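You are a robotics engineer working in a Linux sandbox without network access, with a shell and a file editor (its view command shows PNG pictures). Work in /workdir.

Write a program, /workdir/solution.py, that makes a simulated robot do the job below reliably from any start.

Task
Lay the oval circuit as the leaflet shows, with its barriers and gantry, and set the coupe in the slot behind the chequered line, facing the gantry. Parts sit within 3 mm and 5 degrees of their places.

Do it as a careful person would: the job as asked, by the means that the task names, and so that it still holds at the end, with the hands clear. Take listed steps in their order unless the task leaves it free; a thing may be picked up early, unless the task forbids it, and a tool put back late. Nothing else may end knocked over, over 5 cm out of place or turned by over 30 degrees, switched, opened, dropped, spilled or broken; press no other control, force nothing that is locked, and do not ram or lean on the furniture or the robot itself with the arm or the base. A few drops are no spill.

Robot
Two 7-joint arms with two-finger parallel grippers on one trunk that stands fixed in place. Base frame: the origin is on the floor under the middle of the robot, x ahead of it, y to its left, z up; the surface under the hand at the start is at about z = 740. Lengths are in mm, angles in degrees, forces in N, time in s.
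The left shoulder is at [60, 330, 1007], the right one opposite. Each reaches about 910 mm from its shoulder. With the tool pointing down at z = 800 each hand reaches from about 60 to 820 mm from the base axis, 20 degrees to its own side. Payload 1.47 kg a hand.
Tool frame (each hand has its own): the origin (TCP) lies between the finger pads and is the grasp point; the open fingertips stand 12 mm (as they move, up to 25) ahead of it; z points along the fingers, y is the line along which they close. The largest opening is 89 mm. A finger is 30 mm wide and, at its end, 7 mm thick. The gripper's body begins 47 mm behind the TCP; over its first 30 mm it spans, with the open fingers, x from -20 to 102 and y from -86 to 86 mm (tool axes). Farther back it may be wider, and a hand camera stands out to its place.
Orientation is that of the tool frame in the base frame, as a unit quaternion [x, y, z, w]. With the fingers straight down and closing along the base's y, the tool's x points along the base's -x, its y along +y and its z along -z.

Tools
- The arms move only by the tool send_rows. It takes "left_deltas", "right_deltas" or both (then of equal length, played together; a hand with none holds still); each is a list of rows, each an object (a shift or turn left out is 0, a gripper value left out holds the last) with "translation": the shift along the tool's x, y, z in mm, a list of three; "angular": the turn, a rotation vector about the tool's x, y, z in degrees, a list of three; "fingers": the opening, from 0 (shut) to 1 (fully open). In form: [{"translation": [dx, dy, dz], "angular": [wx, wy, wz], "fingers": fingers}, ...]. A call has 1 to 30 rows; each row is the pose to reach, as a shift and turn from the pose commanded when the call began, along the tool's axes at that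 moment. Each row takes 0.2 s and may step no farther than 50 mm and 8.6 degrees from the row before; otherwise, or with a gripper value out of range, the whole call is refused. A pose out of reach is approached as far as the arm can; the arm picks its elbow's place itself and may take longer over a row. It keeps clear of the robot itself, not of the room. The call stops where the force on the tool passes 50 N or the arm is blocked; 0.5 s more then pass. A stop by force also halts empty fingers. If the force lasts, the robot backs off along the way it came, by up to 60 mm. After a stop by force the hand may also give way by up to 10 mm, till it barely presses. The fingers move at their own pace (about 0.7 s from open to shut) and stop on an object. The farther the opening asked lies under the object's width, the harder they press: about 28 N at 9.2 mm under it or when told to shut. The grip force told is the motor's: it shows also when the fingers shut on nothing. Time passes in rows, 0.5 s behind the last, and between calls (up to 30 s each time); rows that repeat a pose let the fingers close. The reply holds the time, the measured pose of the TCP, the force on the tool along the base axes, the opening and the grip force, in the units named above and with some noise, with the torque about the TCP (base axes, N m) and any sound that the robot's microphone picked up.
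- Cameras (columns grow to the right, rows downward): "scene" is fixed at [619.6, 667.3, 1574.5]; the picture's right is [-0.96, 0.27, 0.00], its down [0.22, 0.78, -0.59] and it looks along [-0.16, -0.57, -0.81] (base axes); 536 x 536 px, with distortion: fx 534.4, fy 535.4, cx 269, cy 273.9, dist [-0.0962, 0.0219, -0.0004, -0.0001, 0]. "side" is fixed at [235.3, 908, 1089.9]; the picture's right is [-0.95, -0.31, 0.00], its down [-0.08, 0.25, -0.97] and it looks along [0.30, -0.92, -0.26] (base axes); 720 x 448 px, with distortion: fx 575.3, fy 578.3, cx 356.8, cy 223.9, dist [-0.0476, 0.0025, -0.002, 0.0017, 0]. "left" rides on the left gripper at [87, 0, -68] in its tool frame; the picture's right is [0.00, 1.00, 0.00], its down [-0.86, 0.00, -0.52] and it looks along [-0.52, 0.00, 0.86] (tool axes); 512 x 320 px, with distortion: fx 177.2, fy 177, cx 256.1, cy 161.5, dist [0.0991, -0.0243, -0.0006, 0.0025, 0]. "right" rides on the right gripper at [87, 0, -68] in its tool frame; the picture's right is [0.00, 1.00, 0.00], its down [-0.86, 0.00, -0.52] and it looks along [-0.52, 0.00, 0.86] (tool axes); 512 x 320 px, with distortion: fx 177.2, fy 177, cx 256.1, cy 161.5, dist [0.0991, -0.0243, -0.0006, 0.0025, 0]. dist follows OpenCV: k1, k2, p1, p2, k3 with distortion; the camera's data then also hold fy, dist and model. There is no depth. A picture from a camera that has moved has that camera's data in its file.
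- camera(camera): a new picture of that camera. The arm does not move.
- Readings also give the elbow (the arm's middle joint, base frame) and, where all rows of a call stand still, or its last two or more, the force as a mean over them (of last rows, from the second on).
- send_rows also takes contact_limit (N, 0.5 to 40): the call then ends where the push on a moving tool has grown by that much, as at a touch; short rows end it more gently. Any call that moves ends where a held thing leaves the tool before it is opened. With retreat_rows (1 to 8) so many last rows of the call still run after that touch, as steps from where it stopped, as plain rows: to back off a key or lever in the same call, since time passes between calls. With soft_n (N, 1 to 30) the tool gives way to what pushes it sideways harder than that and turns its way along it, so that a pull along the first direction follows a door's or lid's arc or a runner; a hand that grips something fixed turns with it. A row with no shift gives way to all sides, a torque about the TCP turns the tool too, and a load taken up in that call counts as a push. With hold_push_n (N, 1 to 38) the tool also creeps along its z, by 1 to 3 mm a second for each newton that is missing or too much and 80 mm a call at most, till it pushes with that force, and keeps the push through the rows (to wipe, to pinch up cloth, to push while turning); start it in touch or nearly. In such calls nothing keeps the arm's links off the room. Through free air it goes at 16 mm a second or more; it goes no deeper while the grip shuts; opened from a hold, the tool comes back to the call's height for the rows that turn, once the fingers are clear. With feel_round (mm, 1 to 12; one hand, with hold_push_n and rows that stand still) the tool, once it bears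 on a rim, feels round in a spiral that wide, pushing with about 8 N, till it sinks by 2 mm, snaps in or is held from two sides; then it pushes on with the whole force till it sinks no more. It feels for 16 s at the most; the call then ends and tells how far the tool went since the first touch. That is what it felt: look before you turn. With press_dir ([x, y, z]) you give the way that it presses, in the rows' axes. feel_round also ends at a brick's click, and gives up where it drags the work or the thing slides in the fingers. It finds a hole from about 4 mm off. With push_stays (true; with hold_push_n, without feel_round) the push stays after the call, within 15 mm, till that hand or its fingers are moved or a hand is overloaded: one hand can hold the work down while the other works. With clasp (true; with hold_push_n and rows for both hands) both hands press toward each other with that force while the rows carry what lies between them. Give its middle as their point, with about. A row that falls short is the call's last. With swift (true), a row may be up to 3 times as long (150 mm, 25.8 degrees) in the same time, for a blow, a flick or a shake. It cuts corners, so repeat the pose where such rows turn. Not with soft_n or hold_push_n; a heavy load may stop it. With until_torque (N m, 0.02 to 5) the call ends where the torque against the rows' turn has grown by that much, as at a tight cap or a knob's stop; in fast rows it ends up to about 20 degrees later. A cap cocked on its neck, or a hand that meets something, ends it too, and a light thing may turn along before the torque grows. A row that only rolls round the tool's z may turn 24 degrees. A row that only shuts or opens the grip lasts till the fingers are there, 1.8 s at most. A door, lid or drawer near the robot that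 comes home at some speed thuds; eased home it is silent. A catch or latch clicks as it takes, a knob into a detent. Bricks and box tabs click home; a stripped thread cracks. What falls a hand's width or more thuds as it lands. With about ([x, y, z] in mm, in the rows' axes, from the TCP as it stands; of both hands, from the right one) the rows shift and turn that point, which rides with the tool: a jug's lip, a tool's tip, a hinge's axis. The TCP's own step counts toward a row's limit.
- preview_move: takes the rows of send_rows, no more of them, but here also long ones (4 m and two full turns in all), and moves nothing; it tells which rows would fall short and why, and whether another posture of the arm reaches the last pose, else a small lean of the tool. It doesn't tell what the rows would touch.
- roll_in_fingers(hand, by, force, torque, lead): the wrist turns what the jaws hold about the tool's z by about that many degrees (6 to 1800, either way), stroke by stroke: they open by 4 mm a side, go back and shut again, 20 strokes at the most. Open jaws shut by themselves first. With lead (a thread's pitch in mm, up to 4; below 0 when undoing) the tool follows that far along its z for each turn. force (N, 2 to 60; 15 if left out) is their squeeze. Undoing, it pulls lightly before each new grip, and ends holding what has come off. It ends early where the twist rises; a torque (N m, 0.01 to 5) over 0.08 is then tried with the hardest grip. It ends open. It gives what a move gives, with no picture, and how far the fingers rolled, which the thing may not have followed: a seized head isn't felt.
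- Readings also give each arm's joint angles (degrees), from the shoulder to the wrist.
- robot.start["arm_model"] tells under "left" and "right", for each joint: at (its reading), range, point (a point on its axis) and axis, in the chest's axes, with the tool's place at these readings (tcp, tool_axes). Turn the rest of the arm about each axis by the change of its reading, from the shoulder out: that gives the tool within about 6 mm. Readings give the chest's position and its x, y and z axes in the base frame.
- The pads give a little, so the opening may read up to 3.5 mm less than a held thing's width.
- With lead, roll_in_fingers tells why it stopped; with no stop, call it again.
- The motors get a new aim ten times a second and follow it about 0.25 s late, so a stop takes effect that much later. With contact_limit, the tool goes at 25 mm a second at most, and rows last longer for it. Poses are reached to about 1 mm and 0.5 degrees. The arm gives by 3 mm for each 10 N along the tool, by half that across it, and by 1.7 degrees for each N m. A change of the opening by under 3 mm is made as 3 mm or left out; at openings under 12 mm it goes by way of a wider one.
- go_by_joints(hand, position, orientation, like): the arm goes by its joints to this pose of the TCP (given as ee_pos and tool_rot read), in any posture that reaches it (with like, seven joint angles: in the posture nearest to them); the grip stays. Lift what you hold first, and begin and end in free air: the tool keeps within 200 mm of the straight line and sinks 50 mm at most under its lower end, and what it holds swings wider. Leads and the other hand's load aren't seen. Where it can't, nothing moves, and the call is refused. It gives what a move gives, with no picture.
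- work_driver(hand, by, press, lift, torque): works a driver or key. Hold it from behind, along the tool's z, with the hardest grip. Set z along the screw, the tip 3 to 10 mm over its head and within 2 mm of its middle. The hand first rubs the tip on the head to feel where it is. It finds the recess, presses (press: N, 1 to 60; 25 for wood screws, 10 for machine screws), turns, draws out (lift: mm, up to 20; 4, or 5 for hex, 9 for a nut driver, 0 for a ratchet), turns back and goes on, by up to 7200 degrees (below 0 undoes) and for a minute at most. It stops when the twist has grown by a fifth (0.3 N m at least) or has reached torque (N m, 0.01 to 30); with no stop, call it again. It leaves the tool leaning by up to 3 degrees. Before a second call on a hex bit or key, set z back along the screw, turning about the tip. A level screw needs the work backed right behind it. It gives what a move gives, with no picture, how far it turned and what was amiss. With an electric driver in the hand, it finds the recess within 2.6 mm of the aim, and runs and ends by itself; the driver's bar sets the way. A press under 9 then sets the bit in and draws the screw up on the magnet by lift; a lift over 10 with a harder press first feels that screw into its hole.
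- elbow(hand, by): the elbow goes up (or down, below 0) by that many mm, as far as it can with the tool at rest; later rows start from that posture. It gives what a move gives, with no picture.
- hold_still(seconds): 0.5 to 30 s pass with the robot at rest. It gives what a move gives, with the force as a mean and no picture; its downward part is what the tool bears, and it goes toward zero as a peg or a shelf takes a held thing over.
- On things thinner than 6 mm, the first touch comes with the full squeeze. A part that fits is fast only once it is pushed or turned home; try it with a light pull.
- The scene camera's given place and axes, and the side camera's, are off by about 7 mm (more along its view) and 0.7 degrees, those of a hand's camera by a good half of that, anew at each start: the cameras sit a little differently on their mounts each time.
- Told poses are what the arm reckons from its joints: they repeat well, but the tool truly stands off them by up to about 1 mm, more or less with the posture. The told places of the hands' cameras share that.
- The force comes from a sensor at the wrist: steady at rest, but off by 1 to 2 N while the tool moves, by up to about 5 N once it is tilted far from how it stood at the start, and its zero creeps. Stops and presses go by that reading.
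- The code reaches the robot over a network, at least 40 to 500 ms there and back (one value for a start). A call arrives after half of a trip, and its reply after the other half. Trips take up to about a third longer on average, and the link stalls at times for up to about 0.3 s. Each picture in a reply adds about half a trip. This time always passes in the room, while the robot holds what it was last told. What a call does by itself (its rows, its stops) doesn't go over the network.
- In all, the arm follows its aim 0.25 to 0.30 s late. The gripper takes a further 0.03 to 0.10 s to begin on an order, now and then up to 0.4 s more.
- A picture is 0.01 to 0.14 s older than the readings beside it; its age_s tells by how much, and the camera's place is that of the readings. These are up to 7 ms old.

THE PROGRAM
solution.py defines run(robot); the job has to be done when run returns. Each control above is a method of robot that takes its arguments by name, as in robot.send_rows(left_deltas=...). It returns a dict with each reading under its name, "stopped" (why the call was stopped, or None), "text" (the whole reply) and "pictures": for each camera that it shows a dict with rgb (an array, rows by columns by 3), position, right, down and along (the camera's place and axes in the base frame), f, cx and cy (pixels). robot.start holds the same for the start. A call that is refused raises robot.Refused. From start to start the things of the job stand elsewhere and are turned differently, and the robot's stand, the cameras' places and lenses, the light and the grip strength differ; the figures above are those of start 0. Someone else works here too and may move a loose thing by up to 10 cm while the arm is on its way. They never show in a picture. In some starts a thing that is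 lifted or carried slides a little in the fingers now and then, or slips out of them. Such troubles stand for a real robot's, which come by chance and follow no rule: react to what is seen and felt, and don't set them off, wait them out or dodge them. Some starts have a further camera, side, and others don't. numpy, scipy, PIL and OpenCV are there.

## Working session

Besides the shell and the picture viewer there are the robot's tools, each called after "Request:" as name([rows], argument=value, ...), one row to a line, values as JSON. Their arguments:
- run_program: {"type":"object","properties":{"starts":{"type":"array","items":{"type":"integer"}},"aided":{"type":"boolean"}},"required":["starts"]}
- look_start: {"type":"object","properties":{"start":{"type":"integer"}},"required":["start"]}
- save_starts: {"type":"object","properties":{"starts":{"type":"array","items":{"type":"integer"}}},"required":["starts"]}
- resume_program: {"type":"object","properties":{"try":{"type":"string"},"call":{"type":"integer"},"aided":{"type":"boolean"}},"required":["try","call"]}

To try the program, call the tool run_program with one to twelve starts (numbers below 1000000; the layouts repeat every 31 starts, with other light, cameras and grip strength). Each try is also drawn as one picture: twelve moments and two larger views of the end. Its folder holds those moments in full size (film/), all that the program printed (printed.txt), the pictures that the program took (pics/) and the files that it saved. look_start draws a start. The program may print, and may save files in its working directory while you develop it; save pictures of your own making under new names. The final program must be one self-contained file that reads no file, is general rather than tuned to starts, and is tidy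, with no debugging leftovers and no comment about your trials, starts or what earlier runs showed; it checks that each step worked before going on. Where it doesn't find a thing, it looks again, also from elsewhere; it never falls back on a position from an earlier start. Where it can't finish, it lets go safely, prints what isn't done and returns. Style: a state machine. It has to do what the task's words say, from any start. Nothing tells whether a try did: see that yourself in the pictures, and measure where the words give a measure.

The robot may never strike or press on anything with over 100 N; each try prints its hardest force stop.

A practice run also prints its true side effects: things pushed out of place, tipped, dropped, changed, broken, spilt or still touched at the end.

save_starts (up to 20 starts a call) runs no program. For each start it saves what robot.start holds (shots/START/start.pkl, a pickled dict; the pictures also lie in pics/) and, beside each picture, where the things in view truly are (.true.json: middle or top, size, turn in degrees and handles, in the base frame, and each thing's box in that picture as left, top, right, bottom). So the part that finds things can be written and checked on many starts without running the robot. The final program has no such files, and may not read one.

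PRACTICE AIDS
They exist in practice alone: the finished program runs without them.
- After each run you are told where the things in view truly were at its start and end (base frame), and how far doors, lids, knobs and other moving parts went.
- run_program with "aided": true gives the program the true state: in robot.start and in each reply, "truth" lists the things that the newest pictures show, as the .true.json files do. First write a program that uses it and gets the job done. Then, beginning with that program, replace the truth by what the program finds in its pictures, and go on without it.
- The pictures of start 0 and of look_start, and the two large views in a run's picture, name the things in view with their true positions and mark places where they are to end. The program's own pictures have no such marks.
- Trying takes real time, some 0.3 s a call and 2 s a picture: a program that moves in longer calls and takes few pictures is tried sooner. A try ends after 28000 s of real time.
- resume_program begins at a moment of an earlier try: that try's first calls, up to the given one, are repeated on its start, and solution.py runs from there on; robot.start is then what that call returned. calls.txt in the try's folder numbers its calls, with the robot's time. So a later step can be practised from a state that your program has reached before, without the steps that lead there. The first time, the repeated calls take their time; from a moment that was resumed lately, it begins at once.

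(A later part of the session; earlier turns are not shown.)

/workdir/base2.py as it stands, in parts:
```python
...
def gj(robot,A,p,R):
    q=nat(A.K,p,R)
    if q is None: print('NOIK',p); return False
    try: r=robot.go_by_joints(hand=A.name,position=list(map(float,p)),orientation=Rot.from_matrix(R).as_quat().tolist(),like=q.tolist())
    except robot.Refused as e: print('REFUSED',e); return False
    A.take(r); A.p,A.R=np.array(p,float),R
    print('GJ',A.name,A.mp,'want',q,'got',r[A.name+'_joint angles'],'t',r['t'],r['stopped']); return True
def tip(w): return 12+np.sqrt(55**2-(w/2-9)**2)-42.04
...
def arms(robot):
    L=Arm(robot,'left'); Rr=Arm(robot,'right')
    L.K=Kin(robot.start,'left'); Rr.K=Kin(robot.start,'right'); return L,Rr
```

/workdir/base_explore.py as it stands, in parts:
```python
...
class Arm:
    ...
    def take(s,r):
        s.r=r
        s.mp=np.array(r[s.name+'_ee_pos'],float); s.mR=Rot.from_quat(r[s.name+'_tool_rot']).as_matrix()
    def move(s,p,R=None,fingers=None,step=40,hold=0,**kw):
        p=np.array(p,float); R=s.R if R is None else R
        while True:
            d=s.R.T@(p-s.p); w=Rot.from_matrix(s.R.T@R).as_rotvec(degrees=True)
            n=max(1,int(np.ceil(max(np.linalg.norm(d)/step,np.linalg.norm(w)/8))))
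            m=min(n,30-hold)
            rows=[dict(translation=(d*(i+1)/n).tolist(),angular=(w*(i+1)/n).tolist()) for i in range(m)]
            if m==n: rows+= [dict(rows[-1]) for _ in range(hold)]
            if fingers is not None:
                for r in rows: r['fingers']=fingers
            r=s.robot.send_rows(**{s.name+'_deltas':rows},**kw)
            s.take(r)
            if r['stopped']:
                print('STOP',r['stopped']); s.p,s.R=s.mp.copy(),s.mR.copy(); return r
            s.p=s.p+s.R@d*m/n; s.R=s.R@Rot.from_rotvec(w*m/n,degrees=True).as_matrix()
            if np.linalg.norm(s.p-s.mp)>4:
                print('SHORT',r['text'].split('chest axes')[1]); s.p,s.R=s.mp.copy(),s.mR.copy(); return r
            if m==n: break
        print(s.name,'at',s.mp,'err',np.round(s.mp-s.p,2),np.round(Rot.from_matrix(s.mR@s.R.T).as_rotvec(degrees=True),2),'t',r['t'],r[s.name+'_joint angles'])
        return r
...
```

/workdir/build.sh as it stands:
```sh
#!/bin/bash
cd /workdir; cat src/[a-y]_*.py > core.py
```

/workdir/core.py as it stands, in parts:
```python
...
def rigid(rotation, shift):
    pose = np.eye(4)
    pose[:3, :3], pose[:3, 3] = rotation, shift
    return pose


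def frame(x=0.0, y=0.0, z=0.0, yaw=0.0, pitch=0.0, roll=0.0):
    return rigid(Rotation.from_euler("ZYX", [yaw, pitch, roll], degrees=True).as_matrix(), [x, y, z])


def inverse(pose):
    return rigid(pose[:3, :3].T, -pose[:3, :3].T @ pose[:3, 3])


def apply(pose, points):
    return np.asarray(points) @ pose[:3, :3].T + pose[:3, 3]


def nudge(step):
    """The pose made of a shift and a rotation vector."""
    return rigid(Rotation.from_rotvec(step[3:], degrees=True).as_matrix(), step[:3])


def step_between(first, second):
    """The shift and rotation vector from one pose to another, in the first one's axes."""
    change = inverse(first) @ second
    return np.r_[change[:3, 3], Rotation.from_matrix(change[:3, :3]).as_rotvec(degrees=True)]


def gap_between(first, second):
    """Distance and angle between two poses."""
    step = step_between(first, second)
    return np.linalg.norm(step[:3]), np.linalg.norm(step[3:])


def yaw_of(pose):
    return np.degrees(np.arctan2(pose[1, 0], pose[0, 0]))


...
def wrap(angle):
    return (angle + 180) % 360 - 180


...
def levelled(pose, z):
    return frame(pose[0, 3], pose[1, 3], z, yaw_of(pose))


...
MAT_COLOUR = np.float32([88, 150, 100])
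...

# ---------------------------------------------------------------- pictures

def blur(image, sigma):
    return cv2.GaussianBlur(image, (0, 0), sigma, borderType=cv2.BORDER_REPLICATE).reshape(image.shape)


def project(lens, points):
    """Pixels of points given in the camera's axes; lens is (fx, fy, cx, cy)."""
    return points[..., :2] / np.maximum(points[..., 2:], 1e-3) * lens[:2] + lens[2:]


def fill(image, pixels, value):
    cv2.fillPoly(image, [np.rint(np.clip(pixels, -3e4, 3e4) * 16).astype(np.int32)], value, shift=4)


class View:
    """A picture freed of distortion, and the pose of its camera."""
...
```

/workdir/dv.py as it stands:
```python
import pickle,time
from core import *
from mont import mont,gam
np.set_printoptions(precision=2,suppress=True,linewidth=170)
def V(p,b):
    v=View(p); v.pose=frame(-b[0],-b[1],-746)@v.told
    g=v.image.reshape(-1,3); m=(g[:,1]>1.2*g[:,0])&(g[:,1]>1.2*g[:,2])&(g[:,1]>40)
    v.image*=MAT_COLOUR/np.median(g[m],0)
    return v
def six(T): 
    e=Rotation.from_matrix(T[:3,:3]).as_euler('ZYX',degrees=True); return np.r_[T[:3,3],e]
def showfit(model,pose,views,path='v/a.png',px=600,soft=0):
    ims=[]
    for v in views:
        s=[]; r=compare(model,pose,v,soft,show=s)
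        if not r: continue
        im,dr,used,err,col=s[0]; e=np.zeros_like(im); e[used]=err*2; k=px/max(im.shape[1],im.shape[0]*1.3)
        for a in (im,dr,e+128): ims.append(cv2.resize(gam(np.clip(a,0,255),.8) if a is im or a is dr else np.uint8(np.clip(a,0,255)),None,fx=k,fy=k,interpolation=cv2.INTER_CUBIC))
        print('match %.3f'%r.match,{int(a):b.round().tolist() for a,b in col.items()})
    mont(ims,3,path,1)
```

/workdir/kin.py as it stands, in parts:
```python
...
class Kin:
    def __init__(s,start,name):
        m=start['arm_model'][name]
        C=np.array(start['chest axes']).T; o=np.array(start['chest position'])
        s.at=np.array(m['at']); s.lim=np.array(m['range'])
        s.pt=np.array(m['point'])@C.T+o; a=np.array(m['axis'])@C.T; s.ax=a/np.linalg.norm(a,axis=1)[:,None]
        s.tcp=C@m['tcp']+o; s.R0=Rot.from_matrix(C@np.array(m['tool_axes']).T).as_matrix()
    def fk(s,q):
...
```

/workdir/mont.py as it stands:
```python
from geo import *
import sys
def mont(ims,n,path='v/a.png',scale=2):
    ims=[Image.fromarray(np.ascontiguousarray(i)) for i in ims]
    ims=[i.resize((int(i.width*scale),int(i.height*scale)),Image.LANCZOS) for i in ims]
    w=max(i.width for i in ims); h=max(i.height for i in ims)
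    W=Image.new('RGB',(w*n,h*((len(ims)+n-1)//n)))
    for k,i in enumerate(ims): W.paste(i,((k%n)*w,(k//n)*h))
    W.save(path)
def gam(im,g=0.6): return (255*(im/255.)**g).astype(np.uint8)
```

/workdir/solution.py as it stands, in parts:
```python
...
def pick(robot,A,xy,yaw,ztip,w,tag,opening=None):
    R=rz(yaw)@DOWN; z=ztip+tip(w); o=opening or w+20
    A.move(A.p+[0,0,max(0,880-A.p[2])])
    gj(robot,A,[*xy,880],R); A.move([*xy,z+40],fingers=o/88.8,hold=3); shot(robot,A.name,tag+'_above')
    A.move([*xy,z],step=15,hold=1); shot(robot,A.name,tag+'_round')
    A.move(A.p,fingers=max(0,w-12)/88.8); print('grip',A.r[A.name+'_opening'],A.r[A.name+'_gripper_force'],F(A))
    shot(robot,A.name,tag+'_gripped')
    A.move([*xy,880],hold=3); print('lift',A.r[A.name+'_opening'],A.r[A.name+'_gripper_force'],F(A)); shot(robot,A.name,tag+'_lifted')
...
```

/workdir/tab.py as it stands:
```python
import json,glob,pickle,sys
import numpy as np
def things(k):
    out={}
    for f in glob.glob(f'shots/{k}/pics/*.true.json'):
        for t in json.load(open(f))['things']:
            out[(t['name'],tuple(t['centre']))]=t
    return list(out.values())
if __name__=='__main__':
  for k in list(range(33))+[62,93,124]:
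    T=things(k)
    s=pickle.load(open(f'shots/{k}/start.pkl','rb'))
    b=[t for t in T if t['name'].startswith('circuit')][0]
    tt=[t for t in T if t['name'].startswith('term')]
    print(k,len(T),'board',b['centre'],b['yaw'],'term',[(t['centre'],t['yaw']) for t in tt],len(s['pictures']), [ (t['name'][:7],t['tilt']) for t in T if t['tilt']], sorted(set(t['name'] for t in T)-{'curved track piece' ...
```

```bash
cd /workdir; cat > src/d_mat.py <<'E'

# ---------------------------------------------------------------- the work mat
# All places are given in the mat's frame: origin in the middle of its top, y along its length.

MAT_HEIGHT = 746.0
MAT_HALF = np.array([165.0, 430.0])
MAT_THICKNESS = 6.0
GRID = 50


def greenness(image):
    return (image[..., 1] - np.maximum(image[..., 0], image[..., 2])) / (image[..., 1] + 20)


def balance(view):
    """Takes the camera's brightness and colour cast out of a view, going by the mat."""
    smooth = blur(view.image, 1.5)
    mat = view.usable & (greenness(smooth) > 0.12)
    if mat.sum() > 500:
        view.image *= MAT_COLOUR / np.median(smooth[mat], 0)


def top_down(views, maps, xs, ys, z):
    """The mean of the views' maps on a level raster; 0 where no view sees it."""
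    points = np.stack(np.broadcast_arrays(xs[:, None], ys[None, :], z), -1)
    total, weight = 0.0, 1e-3
    for view, values in zip(views, maps):
        rays = points - view.pose[:3, 3]
        pixels = np.float32(view.pixels(points))
        steep = (rays[..., 2] ** 2 / (rays ** 2).sum(-1)) ** 2
        share = steep * cv2.remap(np.float32(view.usable), pixels, None, cv2.INTER_NEAREST)
        total, weight = total + share * cv2.remap(values, pixels, None, cv2.INTER_LINEAR), weight + share
    return np.float32(total / weight)


def find_mat(views, near, reach, turns):
    """The pose, within reach of the given one, at which the mat's outline covers most green; None if unseen."""
    maps = [np.clip((greenness(blur(view.image, 1.0)) - 0.08) * 20, -0.6, 1) for view in views]
    cell, best = 3.0, (0.08, None)
    xs, ys = (np.arange(-half - reach, half + reach + 1, cell) for half in MAT_HALF)
    size = tuple(np.rint(2 * MAT_HALF[::-1] / cell).astype(int))
    poses = [view.pose for view in views]
    for turn in turns:
        guess = near @ frame(yaw=turn)
        for view, pose in zip(views, poses):
            view.pose = inverse(guess) @ pose
        green = top_down(views, maps, xs, ys, 0.0)
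        score = cv2.matchTemplate(green, np.ones(size[::-1], np.float32), cv2.TM_CCORR) / np.prod(size)
        i, j = np.unravel_index(score.argmax(), score.shape)
        if score[i, j] > best[0]:
            best = score[i, j], guess @ frame(i * cell - reach - cell / 2, j * cell - reach - cell / 2)
    for view, pose in zip(views, poses):
        view.pose = pose
    return best[1]


def grid_samples():
    """Points on the mat's printed grid, away from its crossings, and the lines' directions there."""
    last = MAT_HALF // GRID * GRID
    points, directions = [], []
    for axis in (0, 1):
        for line in np.arange(-last[axis], last[axis] + 1, GRID):
            for along in np.arange(2.5 - last[1 - axis], last[1 - axis], 5):
                if abs((along + GRID / 2) % GRID - GRID / 2) > 4:
                    points.append((along, line, 0) if axis else (line, along, 0))
                    directions.append((1, 0, 0) if axis else (0, 1, 0))
    return np.array(points), np.array(directions)


GRID_POINTS, GRID_DIRECTIONS = grid_samples()


def trace_grid(view, light, bare, reach):
    """Grid points in view, the pixels where their lines truly run, and the directions across the lines."""
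    pixels = view.pixels(GRID_POINTS)
    along = view.pixels(GRID_POINTS + GRID_DIRECTIONS) - pixels
    scale = np.linalg.norm(along, axis=1)
    cols, rows = np.clip(pixels, 0, np.array(bare.shape[::-1]) - 1).astype(int).T
    chosen = bare[rows, cols] & (scale > 0.2) & (np.linalg.norm(GRID_POINTS - view.pose[:3, 3], axis=1) < 400)
    pixels, along = pixels[chosen], along[chosen]
    across = along[:, ::-1] * [-1, 1] / scale[chosen, None]
    offsets = np.arange(-reach - 4, reach + 4.01, 0.25)
    probes = (pixels[:, None, None] + offsets[:, None, None] * across[:, None, None]
              + np.arange(-2, 3)[:, None] * along[:, None, None])
    profile = map_coordinates(light, [probes[..., 1], probes[..., 0]], order=1, mode="nearest").mean(2)
    ridge, offsets = -gaussian_filter1d(profile, 4.5, axis=1, order=2)[:, 16:-16], offsets[16:-16]
    peak = ridge.argmax(1)
    inside = (peak > 0) & (peak < len(offsets) - 1)
    peak = np.clip(peak, 1, len(offsets) - 2)
    before, top, after = (ridge[np.arange(len(peak)), peak + k] for k in (-1, 0, 1))
    offset = offsets[peak] + 0.125 * (before - after) / np.minimum(before - 2 * top + after, -1e-9)
    good = inside & (top > 0.3 * np.median(top)) if len(top) else inside
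    return GRID_POINTS[chosen][good], (pixels + offset[:, None] * across)[good], across[good]


def locate_camera(view, doubt, reaches):
    """Corrects a view's pose by the grid; tells how far off (mm) a point near the fingers may then be."""
    bare = np.uint8(view.usable & (greenness(blur(view.image, 1.5)) > 0.12))
    bare = cv2.erode(bare, np.ones((7, 7), np.uint8), borderValue=0) > 0
    light = np.log(np.maximum(view.image.mean(2), 0) + 5)
    expected, prior = view.pose, np.diag(1 / np.repeat(doubt, 3) ** 2)
    for reach in reaches:
        points, pixels, across = trace_grid(view, light, bare, reach)
        if len(points) < 30:
            view.pose = expected
            return np.inf
        for _ in range(6):
            local = apply(inverse(view.pose), points)
            error = ((pixels - project(view.lens, local)) * across).sum(1)
            pull = across * view.lens[:2] / local[:, 2:]
            pull = np.c_[pull, -(pull * local[:, :2]).sum(1) / local[:, 2]]
            jacobian = -np.c_[pull, np.radians(np.cross(local, pull))]
            noise = max(1.48 * np.median(abs(error)), 0.08)
            weighted = jacobian.T / (1 + (error / (2 * noise)) ** 2) / (2 * noise) ** 2
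            certainty = weighted @ jacobian + prior
            step = np.linalg.solve(certainty, weighted @ error - prior @ step_between(expected, view.pose))
            view.pose = view.pose @ nudge(step)
    if noise > 0.45:
        view.pose = expected
        return np.inf
    lever = np.c_[np.eye(3), np.radians(np.cross(np.eye(3), [0, 35, 110])).T]
    return np.sqrt(np.trace(lever @ np.linalg.solve(certainty, lever.T)))

E
cat > src/f_arm.py <<'E'

# ---------------------------------------------------------------- the arms

FULL_OPENING = 89.0
DOWN = frame(pitch=180)


def fingertip(opening):
    """How far the fingertips stand ahead of the TCP: the fingers swing forward as they shut."""
    return 12 + np.sqrt(55 ** 2 - (opening / 2 - 9) ** 2) - np.sqrt(55 ** 2 - (FULL_OPENING / 2 - 9) ** 2)


def hide_fingers(view, mount, opening, margin):
    """Marks the hand's own fingers in its camera's view as unusable."""
    inner, tip = opening / 2, fingertip(opening)
    pad = [(x, y, z) for x in (-15, 15) for y in (inner, inner + 7) for z in (tip, tip - 42)]
    bracket = [(x, y, z) for x in (-9, 9) for y in (inner + 5, inner + 13.5) for z in (tip - 6, tip - 42)]
    link = [(x, y, z) for x in (-18, 18) for y, z in ((inner + 2, tip - 40), (inner + 17, tip - 38), (inner + 42, tip - 62),
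                                                       (inner + 42, -75), (0, -75))]
    mask = np.zeros(view.usable.shape, np.uint8)
    for points, side in itertools.product((pad, bracket, link), (1, -1)):
        pixels = project(view.lens, apply(inverse(mount), np.array(points) * [1, side, 1]))
        fill(mask, cv2.convexHull(np.float32(pixels))[:, 0], 1)
    view.usable &= cv2.dilate(mask, np.ones((2 * margin + 1,) * 2, np.uint8)) == 0


class Linkage:
    """One arm's kinematics, in the base frame."""

    def __init__(self, start, name):
        model = start["arm_model"][name]
        chest = rigid(np.array(start["chest axes"]).T, start["chest position"])
        self.zero, self.limits = np.array(model["at"]), np.array(model["range"])
        self.points = apply(chest, model["point"])
        axes = np.array(model["axis"]) @ chest[:3, :3].T
        self.axes = axes / np.linalg.norm(axes, axis=1)[:, None]
        self.tool = chest @ rigid(Rotation.from_matrix(np.array(model["tool_axes"]).T).as_matrix(), model["tcp"])

    def forward(self, joints):
        """The tool's pose, and a point on and the direction of each joint's axis."""
        turns = Rotation.from_rotvec(self.axes * (joints - self.zero)[:, None], degrees=True).as_matrix()
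        rotation, shift, points, axes = np.eye(3), np.zeros(3), [], []
        for turn, point, axis in zip(turns, self.points, self.axes):
            points.append(rotation @ point + shift)
            axes.append(rotation @ axis)
            rotation = rotation @ turn
            shift = points[-1] - rotation @ point
        return rigid(rotation, shift) @ self.tool, np.array(points), np.array(axes)

    def solve(self, pose, joints, moving=slice(None), steps=12):
        """Joint angles near the given ones that reach a pose, or None."""
        joints = np.array(joints, float)
        for _ in range(steps):
            tool, points, axes = self.forward(joints)
            error = np.r_[(pose[:3, 3] - tool[:3, 3]) / 300, Rotation.from_matrix(pose[:3, :3] @ tool[:3, :3].T).as_rotvec()]
            if abs(error).max() < 2e-3:
                return joints
            jacobian = np.vstack([np.cross(axes, tool[:3, 3] - points).T / 300, axes.T])[:, moving]
            step = jacobian.T @ np.linalg.solve(jacobian @ jacobian.T + 1e-3 * np.eye(6), error)
            joints[moving] += np.degrees(step) * min(1, 0.5 / abs(step).max())
        return None

    def upright(self, pose):
        """The posture for a pose with the elbow straight up, or None."""
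        out = pose[:2, 3] - self.points[0, :2]
        joints = np.array([np.degrees(np.arctan2(out[1], out[0])) * self.axes[0, 2], 25, 0, 105, 0, 50, 0])
        tool, _, axes = self.forward(joints)
        joints[6] = wrap(yaw_of(pose) - yaw_of(tool)) * np.sign(axes[6, 2])
        joints = self.solve(pose, joints, [0, 1, 3, 4, 5, 6], 25)
        if joints is not None:
            joints[6] = wrap(joints[6])
        return joints

    def slack(self, joints):
        """The degrees left before the nearest joint limit."""
        return min((joints - self.limits[:, 0]).min(), (self.limits[:, 1] - joints).min())


class Arm:
    """Moves one arm and takes its camera's pictures. Its poses are in the mat's frame."""

    def __init__(self, robot, name):
        self.robot, self.name = robot, name
        self.linkage = Linkage(robot.start, name)
        self.note(robot.start)
        self.told_mount = inverse(self.told) @ View(robot.start["pictures"][name]).told
        self.mount = self.told_mount
        self.mat = None
        self.drift = np.zeros(6)
        self.calibrated = False

    def note(self, reply):
        name = self.name
        self.told = rigid(Rotation.from_quat(reply[name + "_tool_rot"]).as_matrix(), reply[name + "_ee_pos"])
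        self.joints = np.array(reply[name + "_joint angles"])
        self.opening, self.force = reply[name + "_opening"], np.array(reply[name + "_force"])
        self.stopped = reply.get("stopped")

    @property
    def pose(self):
        pose = inverse(self.mat) @ self.told
        return rigid(nudge(self.drift)[:3, :3] @ pose[:3, :3], pose[:3, 3] + self.drift[:3])

    def in_base(self, pose):
        return self.mat @ rigid(nudge(-self.drift)[:3, :3] @ pose[:3, :3], pose[:3, 3] - self.drift[:3])

    def send(self, poses, opening=None, **options):
        """Plays one row for each pose."""
        here, rows = self.pose, []
        for pose in poses:
            step = step_between(here, pose)
            rows.append({"translation": step[:3].tolist(), "angular": step[3:].tolist()})
            if opening is not None:
                rows[-1]["fingers"] = float(np.clip(opening / FULL_OPENING, 0, 1))
        self.note(self.robot.send_rows(**{self.name + "_deltas": rows}, **options))

    def move(self, pose, pace=35.0, **options):
        """Goes straight to a nearby pose; tells whether it got there."""
        here = self.pose
        step = step_between(here, pose)
        count = int(max(np.linalg.norm(step[:3]) / pace, np.linalg.norm(step[3:]) / 7)) + 1
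        return self.follow([here @ nudge(step * (i + 1) / count) for i in range(count)], **options)

    def follow(self, path, **options):
        """Goes through poses that lie one row apart; tells whether it got to the last."""
        for first in range(0, len(path), 22):
            part = path[first:first + 22]
            self.send(part, **options)
            distance, angle = gap_between(self.pose, part[-1])
            if self.stopped or distance > 5 or angle > 2:
                return False
        return True

    def set_opening(self, opening):
        self.send([self.pose], opening)

    def travel(self, pose):
        """Goes by the joints to a pose in free air, elbow up; tells whether it got there."""
        target = self.in_base(pose)
        joints = self.linkage.upright(target)
        if joints is None:
            return False
        try:
            self.note(self.robot.go_by_joints(hand=self.name, position=target[:3, 3].tolist(), like=joints.tolist(),
                                              orientation=Rotation.from_matrix(target[:3, :3]).as_quat().tolist()))
        except self.robot.Refused:
            return False
        return not self.stopped and gap_between(self.pose, pose)[0] < 8

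    def look(self):
        """Takes a picture, and learns from the mat's grid in it where the hand truly is."""
        view = View(self.robot.camera(camera=self.name)["pictures"][self.name])
        hide_fingers(view, self.mount, self.opening, 2 if self.calibrated else 12)
        balance(view)
        view.arm = self
        view.pose = inverse(self.mat) @ self.told @ self.mount
        if self.calibrated:
            view.doubt = locate_camera(view, (1.0, 0.25), (4, 2, 1.5))
        else:
            shift = find_mat([view], np.eye(4), 45, [0])
            view.pose = view.pose if shift is None else inverse(shift) @ view.pose
            view.doubt = locate_camera(view, (8.0, 1.5), (9, 6, 3, 1.5, 1.5))
        if self.calibrated and view.doubt < np.inf:
            reckoned, seen = inverse(self.mat) @ self.told, view.pose @ inverse(self.mount)
            turn = Rotation.from_matrix(seen[:3, :3] @ reckoned[:3, :3].T).as_rotvec(degrees=True)
            self.drift = np.r_[seen[:3, 3] - reckoned[:3, 3], turn]
        view.tool = self.pose
        return view


def calibrate(arms, views):
    """Finds where the mat lies and how the hands' cameras truly sit, from views located on its grid."""
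    views = [view for view in views if view.doubt < 1.5]
    guess = arms[0].mat

    def unpack(values):
        fixes = {arm: nudge(values[3 + 6 * i:9 + 6 * i]) for i, arm in enumerate(arms)}
        return guess @ frame(values[0], values[1], yaw=values[2]), fixes

    def errors(values):
        mat, fixes = unpack(values)
        misses = [step_between(mat @ view.pose, view.told @ fixes[view.arm]) / np.repeat([0.7, 0.2], 3) for view in views]
        return np.concatenate(misses + [values[:3] / 50, values[3:] / np.tile(np.repeat([4, 0.5], 3), len(arms))])

    mat, fixes = unpack(least_squares(errors, np.zeros(3 + 6 * len(arms)), loss="soft_l1", f_scale=2).x)
    for arm in arms:
        arm.mat, arm.mount, arm.drift = mat, arm.told_mount @ fixes[arm], np.zeros(6)
        arm.calibrated = sum(view.arm is arm for view in views) >= 3

E
./build.sh
cat > t2.py <<'E'
from dv import *
import sys
err=[]
for k in list(range(36))+[62,63,93,124]:
    s=pickle.load(open(f'shots/{k}/start.pkl','rb'))
    import tab
    b=[t for t in tab.things(k) if t['name'].startswith('circuit')][0]['centre']
    vs=[View(p) for p in s['pictures'].values()]
    t=time.time()
    m=find_mat(vs,frame(560,0,746),240,range(-12,13,3))
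    print(k,len(vs),six(m)[[0,1,3]]-[b[0],b[1],0],round(time.time()-t,2))
S=pickle.load(open('runs/007_start6/shots.pkl','rb')); C=pickle.load(open('cal7.pkl','rb'))
print(len(S),S[0].keys())
E
python t2.py
```

```text
0 4 [ 0.5 -8.5  0. ] 0.28
1 4 [-1.5 -0.5  0. ] 0.26
2 4 [-5.5  4.5  0. ] 0.23
3 4 [ -5.5 -10.5   0. ] 0.21
4 4 [-25.5   6.5   0. ] 0.21
5 4 [-0.5 -1.5  0. ] 0.23
6 4 [2.5 5.5 0. ] 0.26
7 4 [  0.5 -16.5   0. ] 0.23
8 4 [1.5 1.5 0. ] 0.26
9 4 [-1.5 -1.5  0. ] 0.23
10 4 [-0.5 -0.5  0. ] 0.24
11 4 [-0.5  3.5  0. ] 0.22
12 4 [4.5 5.5 0. ] 0.23
13 4 [1.5 7.5 0. ] 0.25
14 4 [ 0.5 -4.5  0. ] 0.23
15 4 [7.5 1.5 0. ] 0.22
16 4 [0.5 7.5 0. ] 0.26
17 4 [5.5 8.5 0. ] 0.24
18 4 [-0.5 -3.5  0. ] 0.23
19 4 [-1.5 -0.5  0. ] 0.24
20 4 [-0.5  1.5  0. ] 0.23
21 4 [-1.5 -1.5  0. ] 0.24
22 4 [-1.5 10.5  0. ] 0.23
23 4 [-3.5 -4.5  0. ] 0.23
24 4 [-3.5  1.5  0. ] 0.23
25 4 [ 8.5 -3.5  0. ] 0.26
26 4 [4.5 2.5 0. ] 0.23
27 4 [-1.5 -3.5  0. ] 0.26
28 4 [-4.5  0.5  0. ] 0.22
29 4 [-5.5 -6.5  0. ] 0.23
30 4 [ 3.5 -1.5  0. ] 0.23
31 4 [3.5 9.5 0. ] 0.23
32 4 [-1.5 -6.5  0. ] 0.23
33 4 [-2.5 -1.5  0. ] 0.24
34 4 [  3.5 -10.5   0. ] 0.26
35 4 [-4.5 -5.5  0. ] 0.24
62 4 [-290.5   71.5    0. ] 0.27
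63 4 [ 1.5 -3.5  0. ] 0.24
93 4 [-2.5 -5.5  0. ] 0.24
124 4 [-2.5  0.5  0. ] 0.26
51 dict_keys(['position', 'right', 'down', 'along', 'f', 'cx', 'cy', 'fy', 'dist', 'model', 'age_s', 'rgb', 'tag', 'cam', 'read'])
```

```bash
cd /workdir; cat > t3.py <<'E'
from dv import *
ims=[]
for k in (62,4,7):
    s=pickle.load(open(f'shots/{k}/start.pkl','rb'))
    for n,p in s['pictures'].items():
        v=View(p); g=greenness(blur(v.image,1)); ims.append(cv2.resize(p['rgb'],(440,300)))
        print(k,n,np.percentile(g,[10,30,50,70,85,92,97,99]))
mont(ims,4,scale=1)
import tab
for k in list(range(36))+[62,63,93,124]:
    s=pickle.load(open(f'shots/{k}/start.pkl','rb'))
    b=[t for t in tab.things(k) if t['name'].startswith('circuit')][0]['centre']
    o=[]
    for n,p in s['pictures'].items():
        v=View(p); X=GRID_POINTS*.9+[b[0],b[1],746]; u=v.pixels(X).astype(int); h,w=v.usable.shape; u=u[(u>0).all(1)&(u[:,0]<w)&(u[:,1]<h)]
        c=v.image[u[:,1],u[:,0]]; g=greenness(c); c=c[g>np.percentile(g,55)]; m=np.median(c,0); o.append('%5s %s %.2f'%(n,m.round().astype(int),greenness(m)))
    print(k,*o)
E
python t3.py
```

```text
62 scene [-0.29 -0.16 -0.08 -0.06  0.01  0.31  0.32  0.32]
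62 right [-0.28 -0.09 -0.04  0.27  0.32  0.33  0.33  0.34]
62 left [-0.26 -0.21 -0.04 -0.    0.33  0.33  0.34  0.34]
62 side [-0.27 -0.09 -0.07 -0.05 -0.02  0.31  0.32  0.33]
4 scene [-0.15 -0.04 -0.01  0.01  0.02  0.25  0.26  0.26]
4 right [-0.19 -0.16 -0.01  0.02  0.28  0.29  0.29  0.3 ]
4 left [-0.21 -0.17 -0.12 -0.    0.01  0.07  0.28  0.28]
4 side [-0.22 -0.06 -0.04 -0.03 -0.02  0.01  0.29  0.3 ]
7 scene [-0.32 -0.27 -0.09 -0.08 -0.05  0.29  0.3   0.31]
7 right [-0.28 -0.13 -0.07 -0.05  0.3   0.32  0.32  0.33]
7 left [-0.27 -0.22 -0.05 -0.02  0.31  0.32  0.32  0.33]
7 side [-0.26 -0.08 -0.07 -0.06 -0.05 -0.04  0.25  0.3 ]
0 scene [ 78 144  96] 0.29 right [ 82 146  98] 0.29  left [ 76 138  91] 0.30  side [ 99 169 113] 0.30
1 scene [108 179 113] 0.33 right [ 83 136  85] 0.33  left [ 91 149  92] 0.34  side [ 73 117  72] 0.32
2 scene [ 89 143  96] 0.29 right [ 97 156 104] 0.29  left [ 91 158 108] 0.28  side [ 93 155 105] 0.29
3 scene [ 77 126  82] 0.30 right [ 81 131  83] 0.31  left [ 69 119  77] 0.30  side [ 94 156 104] 0.30
4 scene [ 77 140  98] 0.26 right [ 84 147  99] 0.29  left [ 93 160 110] 0.28  side [ 77 128  85] 0.29
5 scene [106 165 105] 0.32 right [ 99 156 100] 0.32  left [ 94 148  95] 0.32  side [102 165 109] 0.30
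6 scene [ 78 132  85] 0.31 right [ 79 138  92] 0.29  left [ 79 131  84] 0.31  side [ 74 127  83] 0.30
7 scene [ 69 109  67] 0.31 right [ 71 114  71] 0.33  left [ 68 112  69] 0.32  side [ 68 107  67] 0.30
8 scene [ 91 159 111] 0.27 right [ 97 166 115] 0.28  left [ 89 152 104] 0.28  side [ 90 154 108] 0.26
9 scene [ 80 136  91] 0.29 right [ 82 140  92] 0.30  left [ 89 151  99] 0.30  side [ 76 126  80] 0.31
10 scene [ 68 122  86] 0.25 right [ 81 143 102] 0.25  left [ 88 153 111] 0.24  side [ 85 139  97] 0.26
11 scene [ 94 159 103] 0.31 right [ 92 154 100] 0.31  left [ 96 162 105] 0.31  side [104 177 117] 0.30
12 scene [102 159 102] 0.32 right [107 168 108] 0.32  left [126 192 122] 0.31  side [114 181 118] 0.31
13 scene [ 87 149 101] 0.28 right [113 190 130] 0.28  left [ 99 182 134] 0.24  side [104 184 133] 0.25
14 scene [ 58 100  65] 0.29 right [ 63 108  68] 0.31  left [ 66 116  77] 0.29  side [ 60 100  65] 0.29
15 scene [ 87 147  94] 0.32 right [ 62 108  67] 0.32  left [ 75 139  94] 0.28  side [ 86 139  88] 0.32
16 scene [ 80 134  84] 0.33 right [ 82 133  83] 0.33  left [ 84 134  83] 0.33  side [ 80 129  79] 0.33
17 scene [ 59 105  73] 0.25 right [ 69 121  83] 0.26  left [ 65 116  78] 0.28  side [ 63 114  81] 0.24
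18 scene [ 93 150  97] 0.31 right [100 162 110] 0.28  left [ 86 140  93] 0.29  side [ 96 153 101] 0.30
19 scene [ 84 136  86] 0.32 right [ 89 145  94] 0.31  left [ 91 149  94] 0.32  side [ 86 136  86] 0.32
20 scene [ 83 134  82] 0.33 right [ 88 147  93] 0.32  left [ 81 133  85] 0.32  side [ 86 137  84] 0.32
21 scene [ 93 154  98] 0.32 right [100 164 104] 0.32  left [ 85 145  95] 0.30  side [ 95 155 100] 0.31
22 scene [ 76 131  83] 0.31 right [ 87 147  94] 0.31  left [ 71 130  85] 0.30  side [ 74 126  80] 0.32
23 scene [ 89 143  89] 0.33 right [ 89 143  89] 0.33  left [ 92 148  93] 0.33  side [ 93 145  90] 0.32
24 scene [ 77 129  85] 0.30 right [ 62 104  68] 0.29  left [ 71 121  82] 0.28  side [ 81 133  89] 0.29
25 scene [ 75 130  86] 0.29 right [ 89 155 101] 0.31  left [ 67 116  75] 0.30  side [ 70 124  83] 0.28
26 scene [103 168 107] 0.33 right [ 92 154  99] 0.32  left [100 164 104] 0.32  side [ 96 159 104] 0.31
27 scene [ 93 138  85] 0.28 right [ 95 153  98] 0.32  left [111 180 117] 0.31  side [ 91 143  92] 0.31
28 scene [ 73 116  73] 0.32 right [ 80 141  94] 0.29  left [ 65 118  80] 0.27  side [ 76 129  86] 0.29
29 scene [ 61 106  70] 0.29 right [ 63 106  67] 0.31  left [ 58 101  66] 0.29  side [57 97 63] 0.29
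30 scene [ 92 147  89] 0.33 right [ 85 137  83] 0.33  left [ 89 142  86] 0.32  side [102 162  99] 0.33
31 scene [57 98 62] 0.30 right [ 72 120  78] 0.30  left [ 63 105  66] 0.31  side [59 97 62] 0.30
32 scene [ 91 150 102] 0.28 right [ 93 155 106] 0.28  left [ 96 160 109] 0.28  side [ 80 139  96] 0.27
33 scene [104 167 107] 0.32 right [ 96 157  99] 0.33  left [106 164 104] 0.32  side [105 159 102] 0.30
34 scene [ 71 118  77] 0.30 right [ 82 135  86] 0.31  left [ 80 127  81] 0.31  side [ 76 123  79] 0.31
35 scene [ 73 133  92] 0.27 right [ 73 131  91] 0.26  left [ 86 149 105] 0.26  side [ 79 147 104] 0.26
62 scene [164 149 122] -0.09 right [170 163 143] -0.04  left [175 170 150] -0.03  side [207 198 173] -0.04
63 scene [124 190 125] 0.31 right [103 172 117] 0.29  left [104 165 116] 0.27  side [101 163 109] 0.30
93 scene [ 75 127  81] 0.31 right [ 62 104  63] 0.33  left [ 74 122  76] 0.32  side [ 68 115  72] 0.32
124 scene [ 76 130  85] 0.30 right [ 75 131  87] 0.29  left [ 80 137  89] 0.31  side [ 84 141  90] 0.31
```

View /workdir/v/a.png

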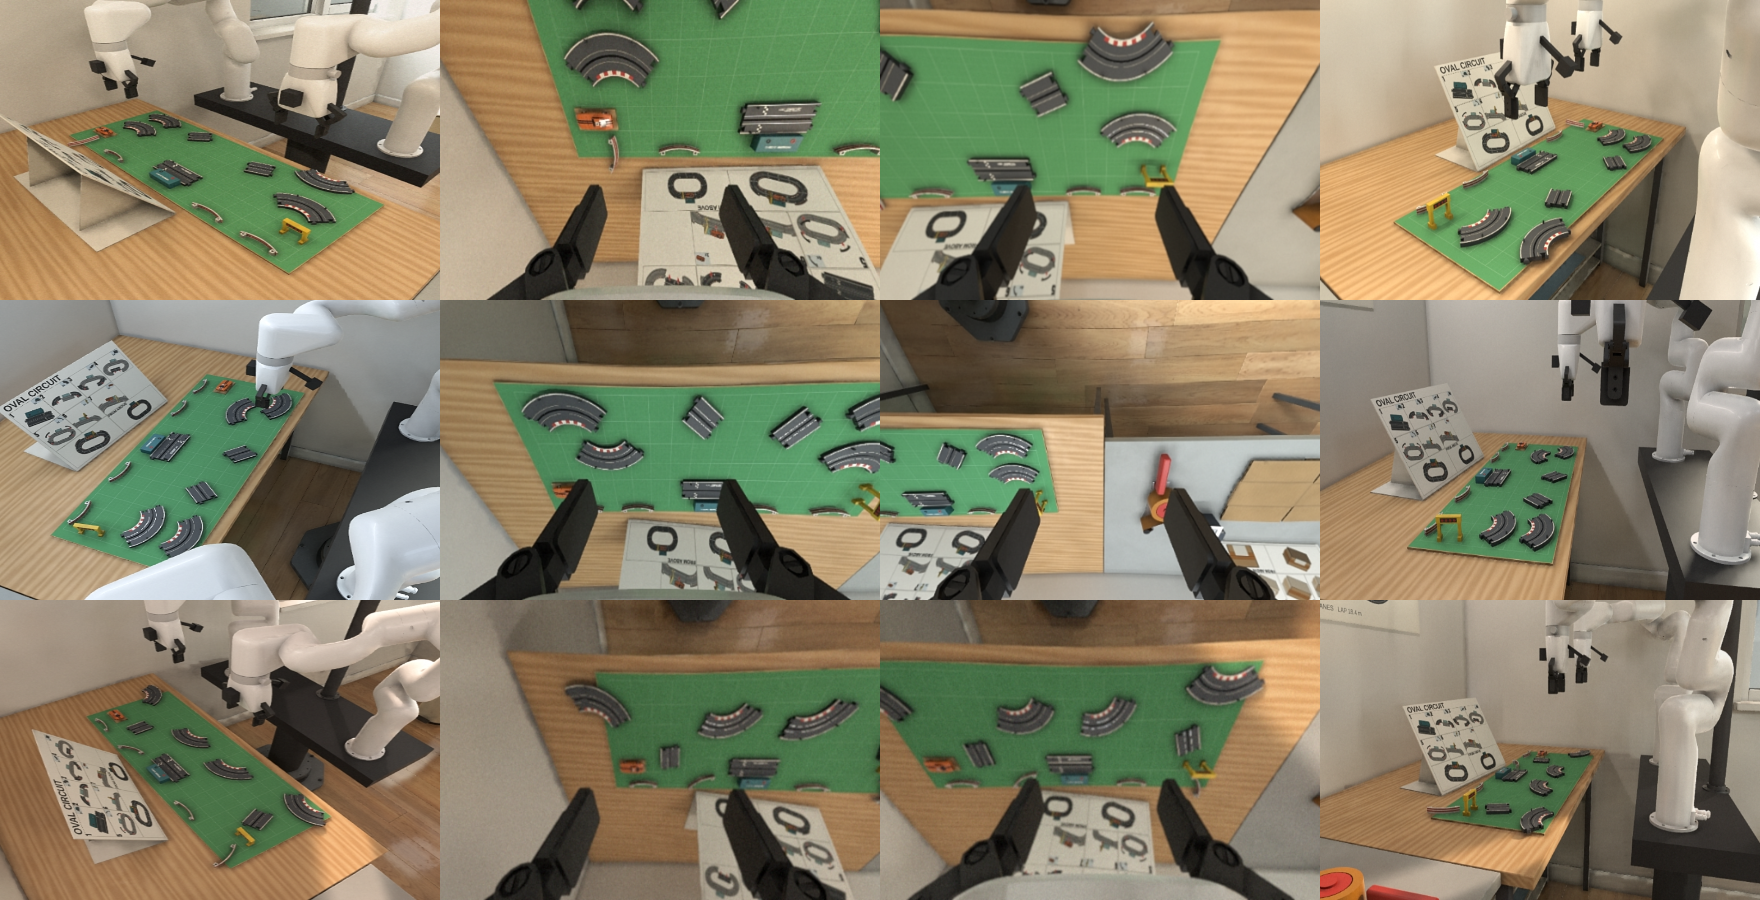

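```bash
cd /workdir; cat > t3.py <<'E'
from dv import *
import tab
print([(t['name'],t['centre']) for t in tab.things(62) if 'circ' in t['name']])
class R: pass
for k in list(range(0,36,2))+[62,63,93,124]:
    r=R(); r.start=pickle.load(open(f'shots/{k}/start.pkl','rb'))
    o=[]
    for n in ('left','right'):
        a=Arm(r,n); p=r.start['pictures'][n]; o.append((a.mount[:3,3].round(1),a.mount[:3,2].round(2),p['f'],p['rgb'].shape[:2]))
    print(k,*o[0],*o[1])
# finger masks
S=pickle.load(open('runs/007_start6/shots.pkl','rb'))
r=R(); r.start=pickle.load(open('shots/6/start.pkl','rb')); ims=[]
for k,w in ((0,89),(18,57.7),(26,3.6),(34,32.5),(44,56.7),(25,25)):
    p=S[k]; a=Arm(r,p['cam']); v=View(p); hide_fingers(v,a.mount,w,0); im=gam(np.clip(v.image,0,255),.6); e=cv2.Canny(np.uint8(v.usable)*255,50,100)>0; im[e]=[255,0,255]; ims.append(im)
mont(ims,3,scale=1.2)
E
python t3.py
```

```text
[('circuit leaflet', [828.0, -40.0, 873.0]), ('circuit work board', [540.0, 25.0, 745.0])]
0 [ 86.8   0.  -68.8] [-0.52  0.    0.86] 177.2 (320, 512) [ 86.7  -0.2 -68.1] [-0.52  0.    0.86] 177.2 (320, 512)
2 [ 86.6   0.2 -68.6] [-0.52  0.    0.86] 177.2 (320, 512) [ 87.1   0.1 -67.5] [-0.52  0.    0.86] 177.2 (320, 512)
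4 [ 86.4   0.1 -69.1] [-0.52  0.    0.86] 177.2 (320, 512) [ 86.8   0.  -67.9] [-0.52 -0.    0.86] 177.2 (320, 512)
6 [ 86.7  -0.2 -68.7] [-0.52  0.    0.86] 177.2 (320, 512) [ 86.4  -0.1 -68.1] [-0.52  0.    0.86] 177.2 (320, 512)
8 [ 86.7   0.1 -68.8] [-0.52 -0.    0.86] 177.2 (320, 512) [ 86.4  -0.1 -67.9] [-0.52 -0.    0.86] 177.2 (320, 512)
10 [ 86.5   0.  -68.4] [-0.52 -0.    0.86] 177.2 (320, 512) [ 86.8   0.3 -68.1] [-0.52 -0.    0.86] 177.2 (320, 512)
12 [ 86.4   0.2 -68.9] [-0.52 -0.    0.86] 177.2 (320, 512) [ 86.6   0.  -68. ] [-0.52 -0.    0.86] 177.2 (320, 512)
14 [ 86.7  -0.3 -69.2] [-0.52 -0.    0.86] 177.2 (320, 512) [ 86.1   0.  -68.3] [-0.52 -0.    0.86] 177.2 (320, 512)
16 [ 86.6  -0.3 -68.8] [-0.52 -0.    0.86] 177.2 (320, 512) [ 86.3  -0.1 -68. ] [-0.52 -0.    0.86] 177.2 (320, 512)
18 [ 86.6   0.2 -69. ] [-0.52  0.    0.86] 177.2 (320, 512) [ 86.8  -0.1 -68.3] [-0.52 -0.    0.86] 177.2 (320, 512)
20 [ 86.6   0.  -68.5] [-0.52 -0.    0.86] 177.2 (320, 512) [ 86.6   0.  -68.3] [-0.52 -0.    0.86] 177.2 (320, 512)
22 [ 87.    0.2 -68.6] [-0.52  0.    0.86] 177.2 (320, 512) [ 86.8  -0.1 -68.1] [-0.52 -0.    0.86] 177.2 (320, 512)
24 [ 86.8  -0.2 -68.8] [-0.52  0.    0.86] 177.2 (320, 512) [ 86.4   0.3 -68.1] [-0.52  0.    0.86] 177.2 (320, 512)
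26 [ 86.2   0.2 -68.3] [-0.52 -0.    0.86] 177.2 (320, 512) [ 86.7   0.1 -68.2] [-0.52 -0.    0.86] 177.2 (320, 512)
28 [ 86.8  -0.2 -69.1] [-0.51  0.    0.86] 177.2 (320, 512) [ 86.6   0.3 -68.4] [-0.52  0.    0.86] 177.2 (320, 512)
30 [ 86.6   0.2 -68.8] [-0.52 -0.    0.86] 177.2 (320, 512) [ 86.6   0.  -68.2] [-0.52 -0.    0.86] 177.2 (320, 512)
32 [ 86.2  -0.2 -69.2] [-0.52 -0.    0.86] 177.2 (320, 512) [ 86.6  -0.1 -68.4] [-0.52  0.    0.86] 177.2 (320, 512)
34 [ 86.9   0.2 -69.3] [-0.52  0.    0.86] 177.2 (320, 512) [ 86.9  -0.2 -68.3] [-0.52  0.    0.86] 177.2 (320, 512)
62 [ 86.7   0.3 -69. ] [-0.52 -0.    0.86] 177.2 (320, 512) [ 86.7  -0.  -68.2] [-0.52  0.    0.86] 177.2 (320, 512)
63 [ 86.3   0.2 -68.7] [-0.52 -0.    0.86] 177.2 (320, 512) [ 86.7   0.2 -68.3] [-0.52  0.    0.86] 177.2 (320, 512)
93 [ 86.1  -0.2 -69. ] [-0.52 -0.    0.86] 177.2 (320, 512) [ 86.9   0.1 -68.2] [-0.52 -0.    0.86] 177.2 (320, 512)
124 [ 86.6  -0.2 -68.6] [-0.52  0.    0.86] 177.2 (320, 512) [ 86.3   0.2 -68.1] [-0.52 -0.    0.86] 177.2 (320, 512)
```

View /workdir/v/a.png

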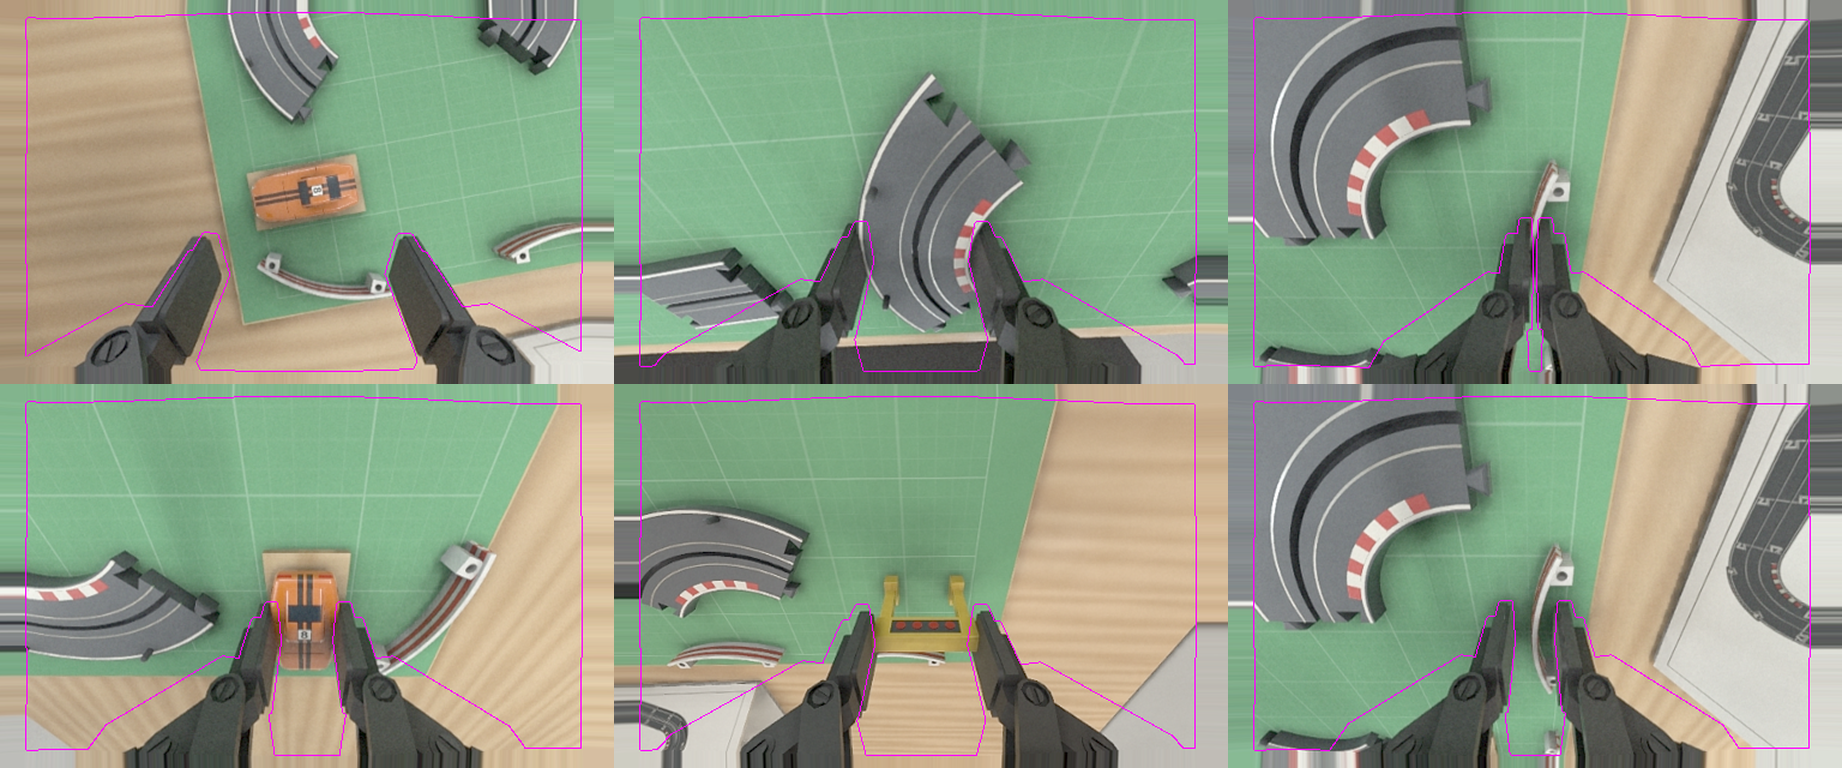

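```bash
cd /workdir; python - <<'E'
s=open('src/f_arm.py').read()
s=s.replace('''    mask = np.zeros(view.usable.shape, np.uint8)
    for points, side in itertools.product((pad, bracket, link), (1, -1)):''','''    body = [(x, y, -47) for x in (-20, 40) for y in (0, 60)]
    mask = np.zeros(view.usable.shape, np.uint8)
    for points, side in itertools.product((pad, bracket, link, body), (1, -1)):''')
s=s.replace('''        if self.calibrated and view.doubt < np.inf:
            reckoned''','''        if self.calibrated:
            reckoned''')
open('src/f_arm.py','w').write(s)
E
./build.sh
cat > rec.py <<'E'


import pickle as _pickle, time as _time
class Recorder:
    def __init__(s, robot):
        s._r = robot; s.start = robot.start; s.Refused = robot.Refused; s.log = []
    def __getattr__(s, name):
        def call(**kw):
            t = _time.time()
            try:
                r = getattr(s._r, name)(**kw)
            except s._r.Refused as e:
                s.log.append((name, kw, str(e))); print('   REFUSED', name, e); raise
            s.log.append((name, kw, dict(r, wall=_time.time() - t)))
            if r.get('stopped') and 'as much as was asked' not in r['stopped']: print('   STOP', len(s.log), r['stopped'])
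            return r
        return call
    def dump(s):
        _pickle.dump((dict(s.start), s.log), open('log.pkl', 'wb'))
E
cat > ex1.py <<'E'
np.set_printoptions(precision=2, suppress=True, linewidth=160)
def run(robot):
    robot = Recorder(robot)
    try:
        arms = [Arm(robot, n) for n in ('left', 'right')]
        mat = find_mat([View(p) for p in robot.start['pictures'].values()], frame(560, 0, MAT_HEIGHT), 240, range(-12, 13, 3))
        for a in arms: a.mat = mat
        parks = {a: inverse(mat) @ frame(*p) @ DOWN for a, p in zip(arms, ((380, 450, 1020), (330, -330, 1050)))}
        print(arms[1].travel(parks[arms[1]]))
        views = []
        for a, s in zip(arms, (1, -1)):
            for x, y, yaw in ((-80, 215, 0), (60, 215, 0), (0, 340, -90), (0, 110, -90)):
                ok = a.travel(frame(x, s * y, 135, s * yaw) @ DOWN)
                v = a.look(); views.append(v)
                print(a.name, ok, a.joints, 'doubt', v.doubt, step_between(inverse(mat) @ v.told, v.pose))
            if s == 1: a.travel(parks[a])
        calibrate(arms, views)
        print(arms[0].mat[:3, 3], yaw_of(arms[0].mat), [step_between(a.told_mount, a.mount) for a in arms])
        for v in views: print(step_between(arms[0].mat @ v.pose, v.told @ inverse(v.arm.told_mount) @ v.arm.mount))
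        a = arms[1]
        rng = np.random.default_rng(int(abs(mat[1, 3]) * 7))
        for k in range(2):
            T = frame(rng.uniform(-70, 50), rng.uniform(-130, -30), 100, rng.choice([45, 135, -45, -90])) @ DOWN
            if not a.travel(T): continue
            for z in (85, 78, 70):
                T[2, 3] = z
                for i in range(3):
                    a.move(T); e = step_between(levelled(T, z), a.pose @ DOWN @ frame(yaw=yaw_of(T) - yaw_of(T @ DOWN)))
                    print('z', z, 'err', a.pose[:3, 3] - T[:3, 3], step_between(T, a.pose)[3:])
            T[2, 3] = 100; a.move(T)
    finally:
        robot.dump()
E
cat core.py rec.py ex1.py > solution.py
```

```text
(no output)
```

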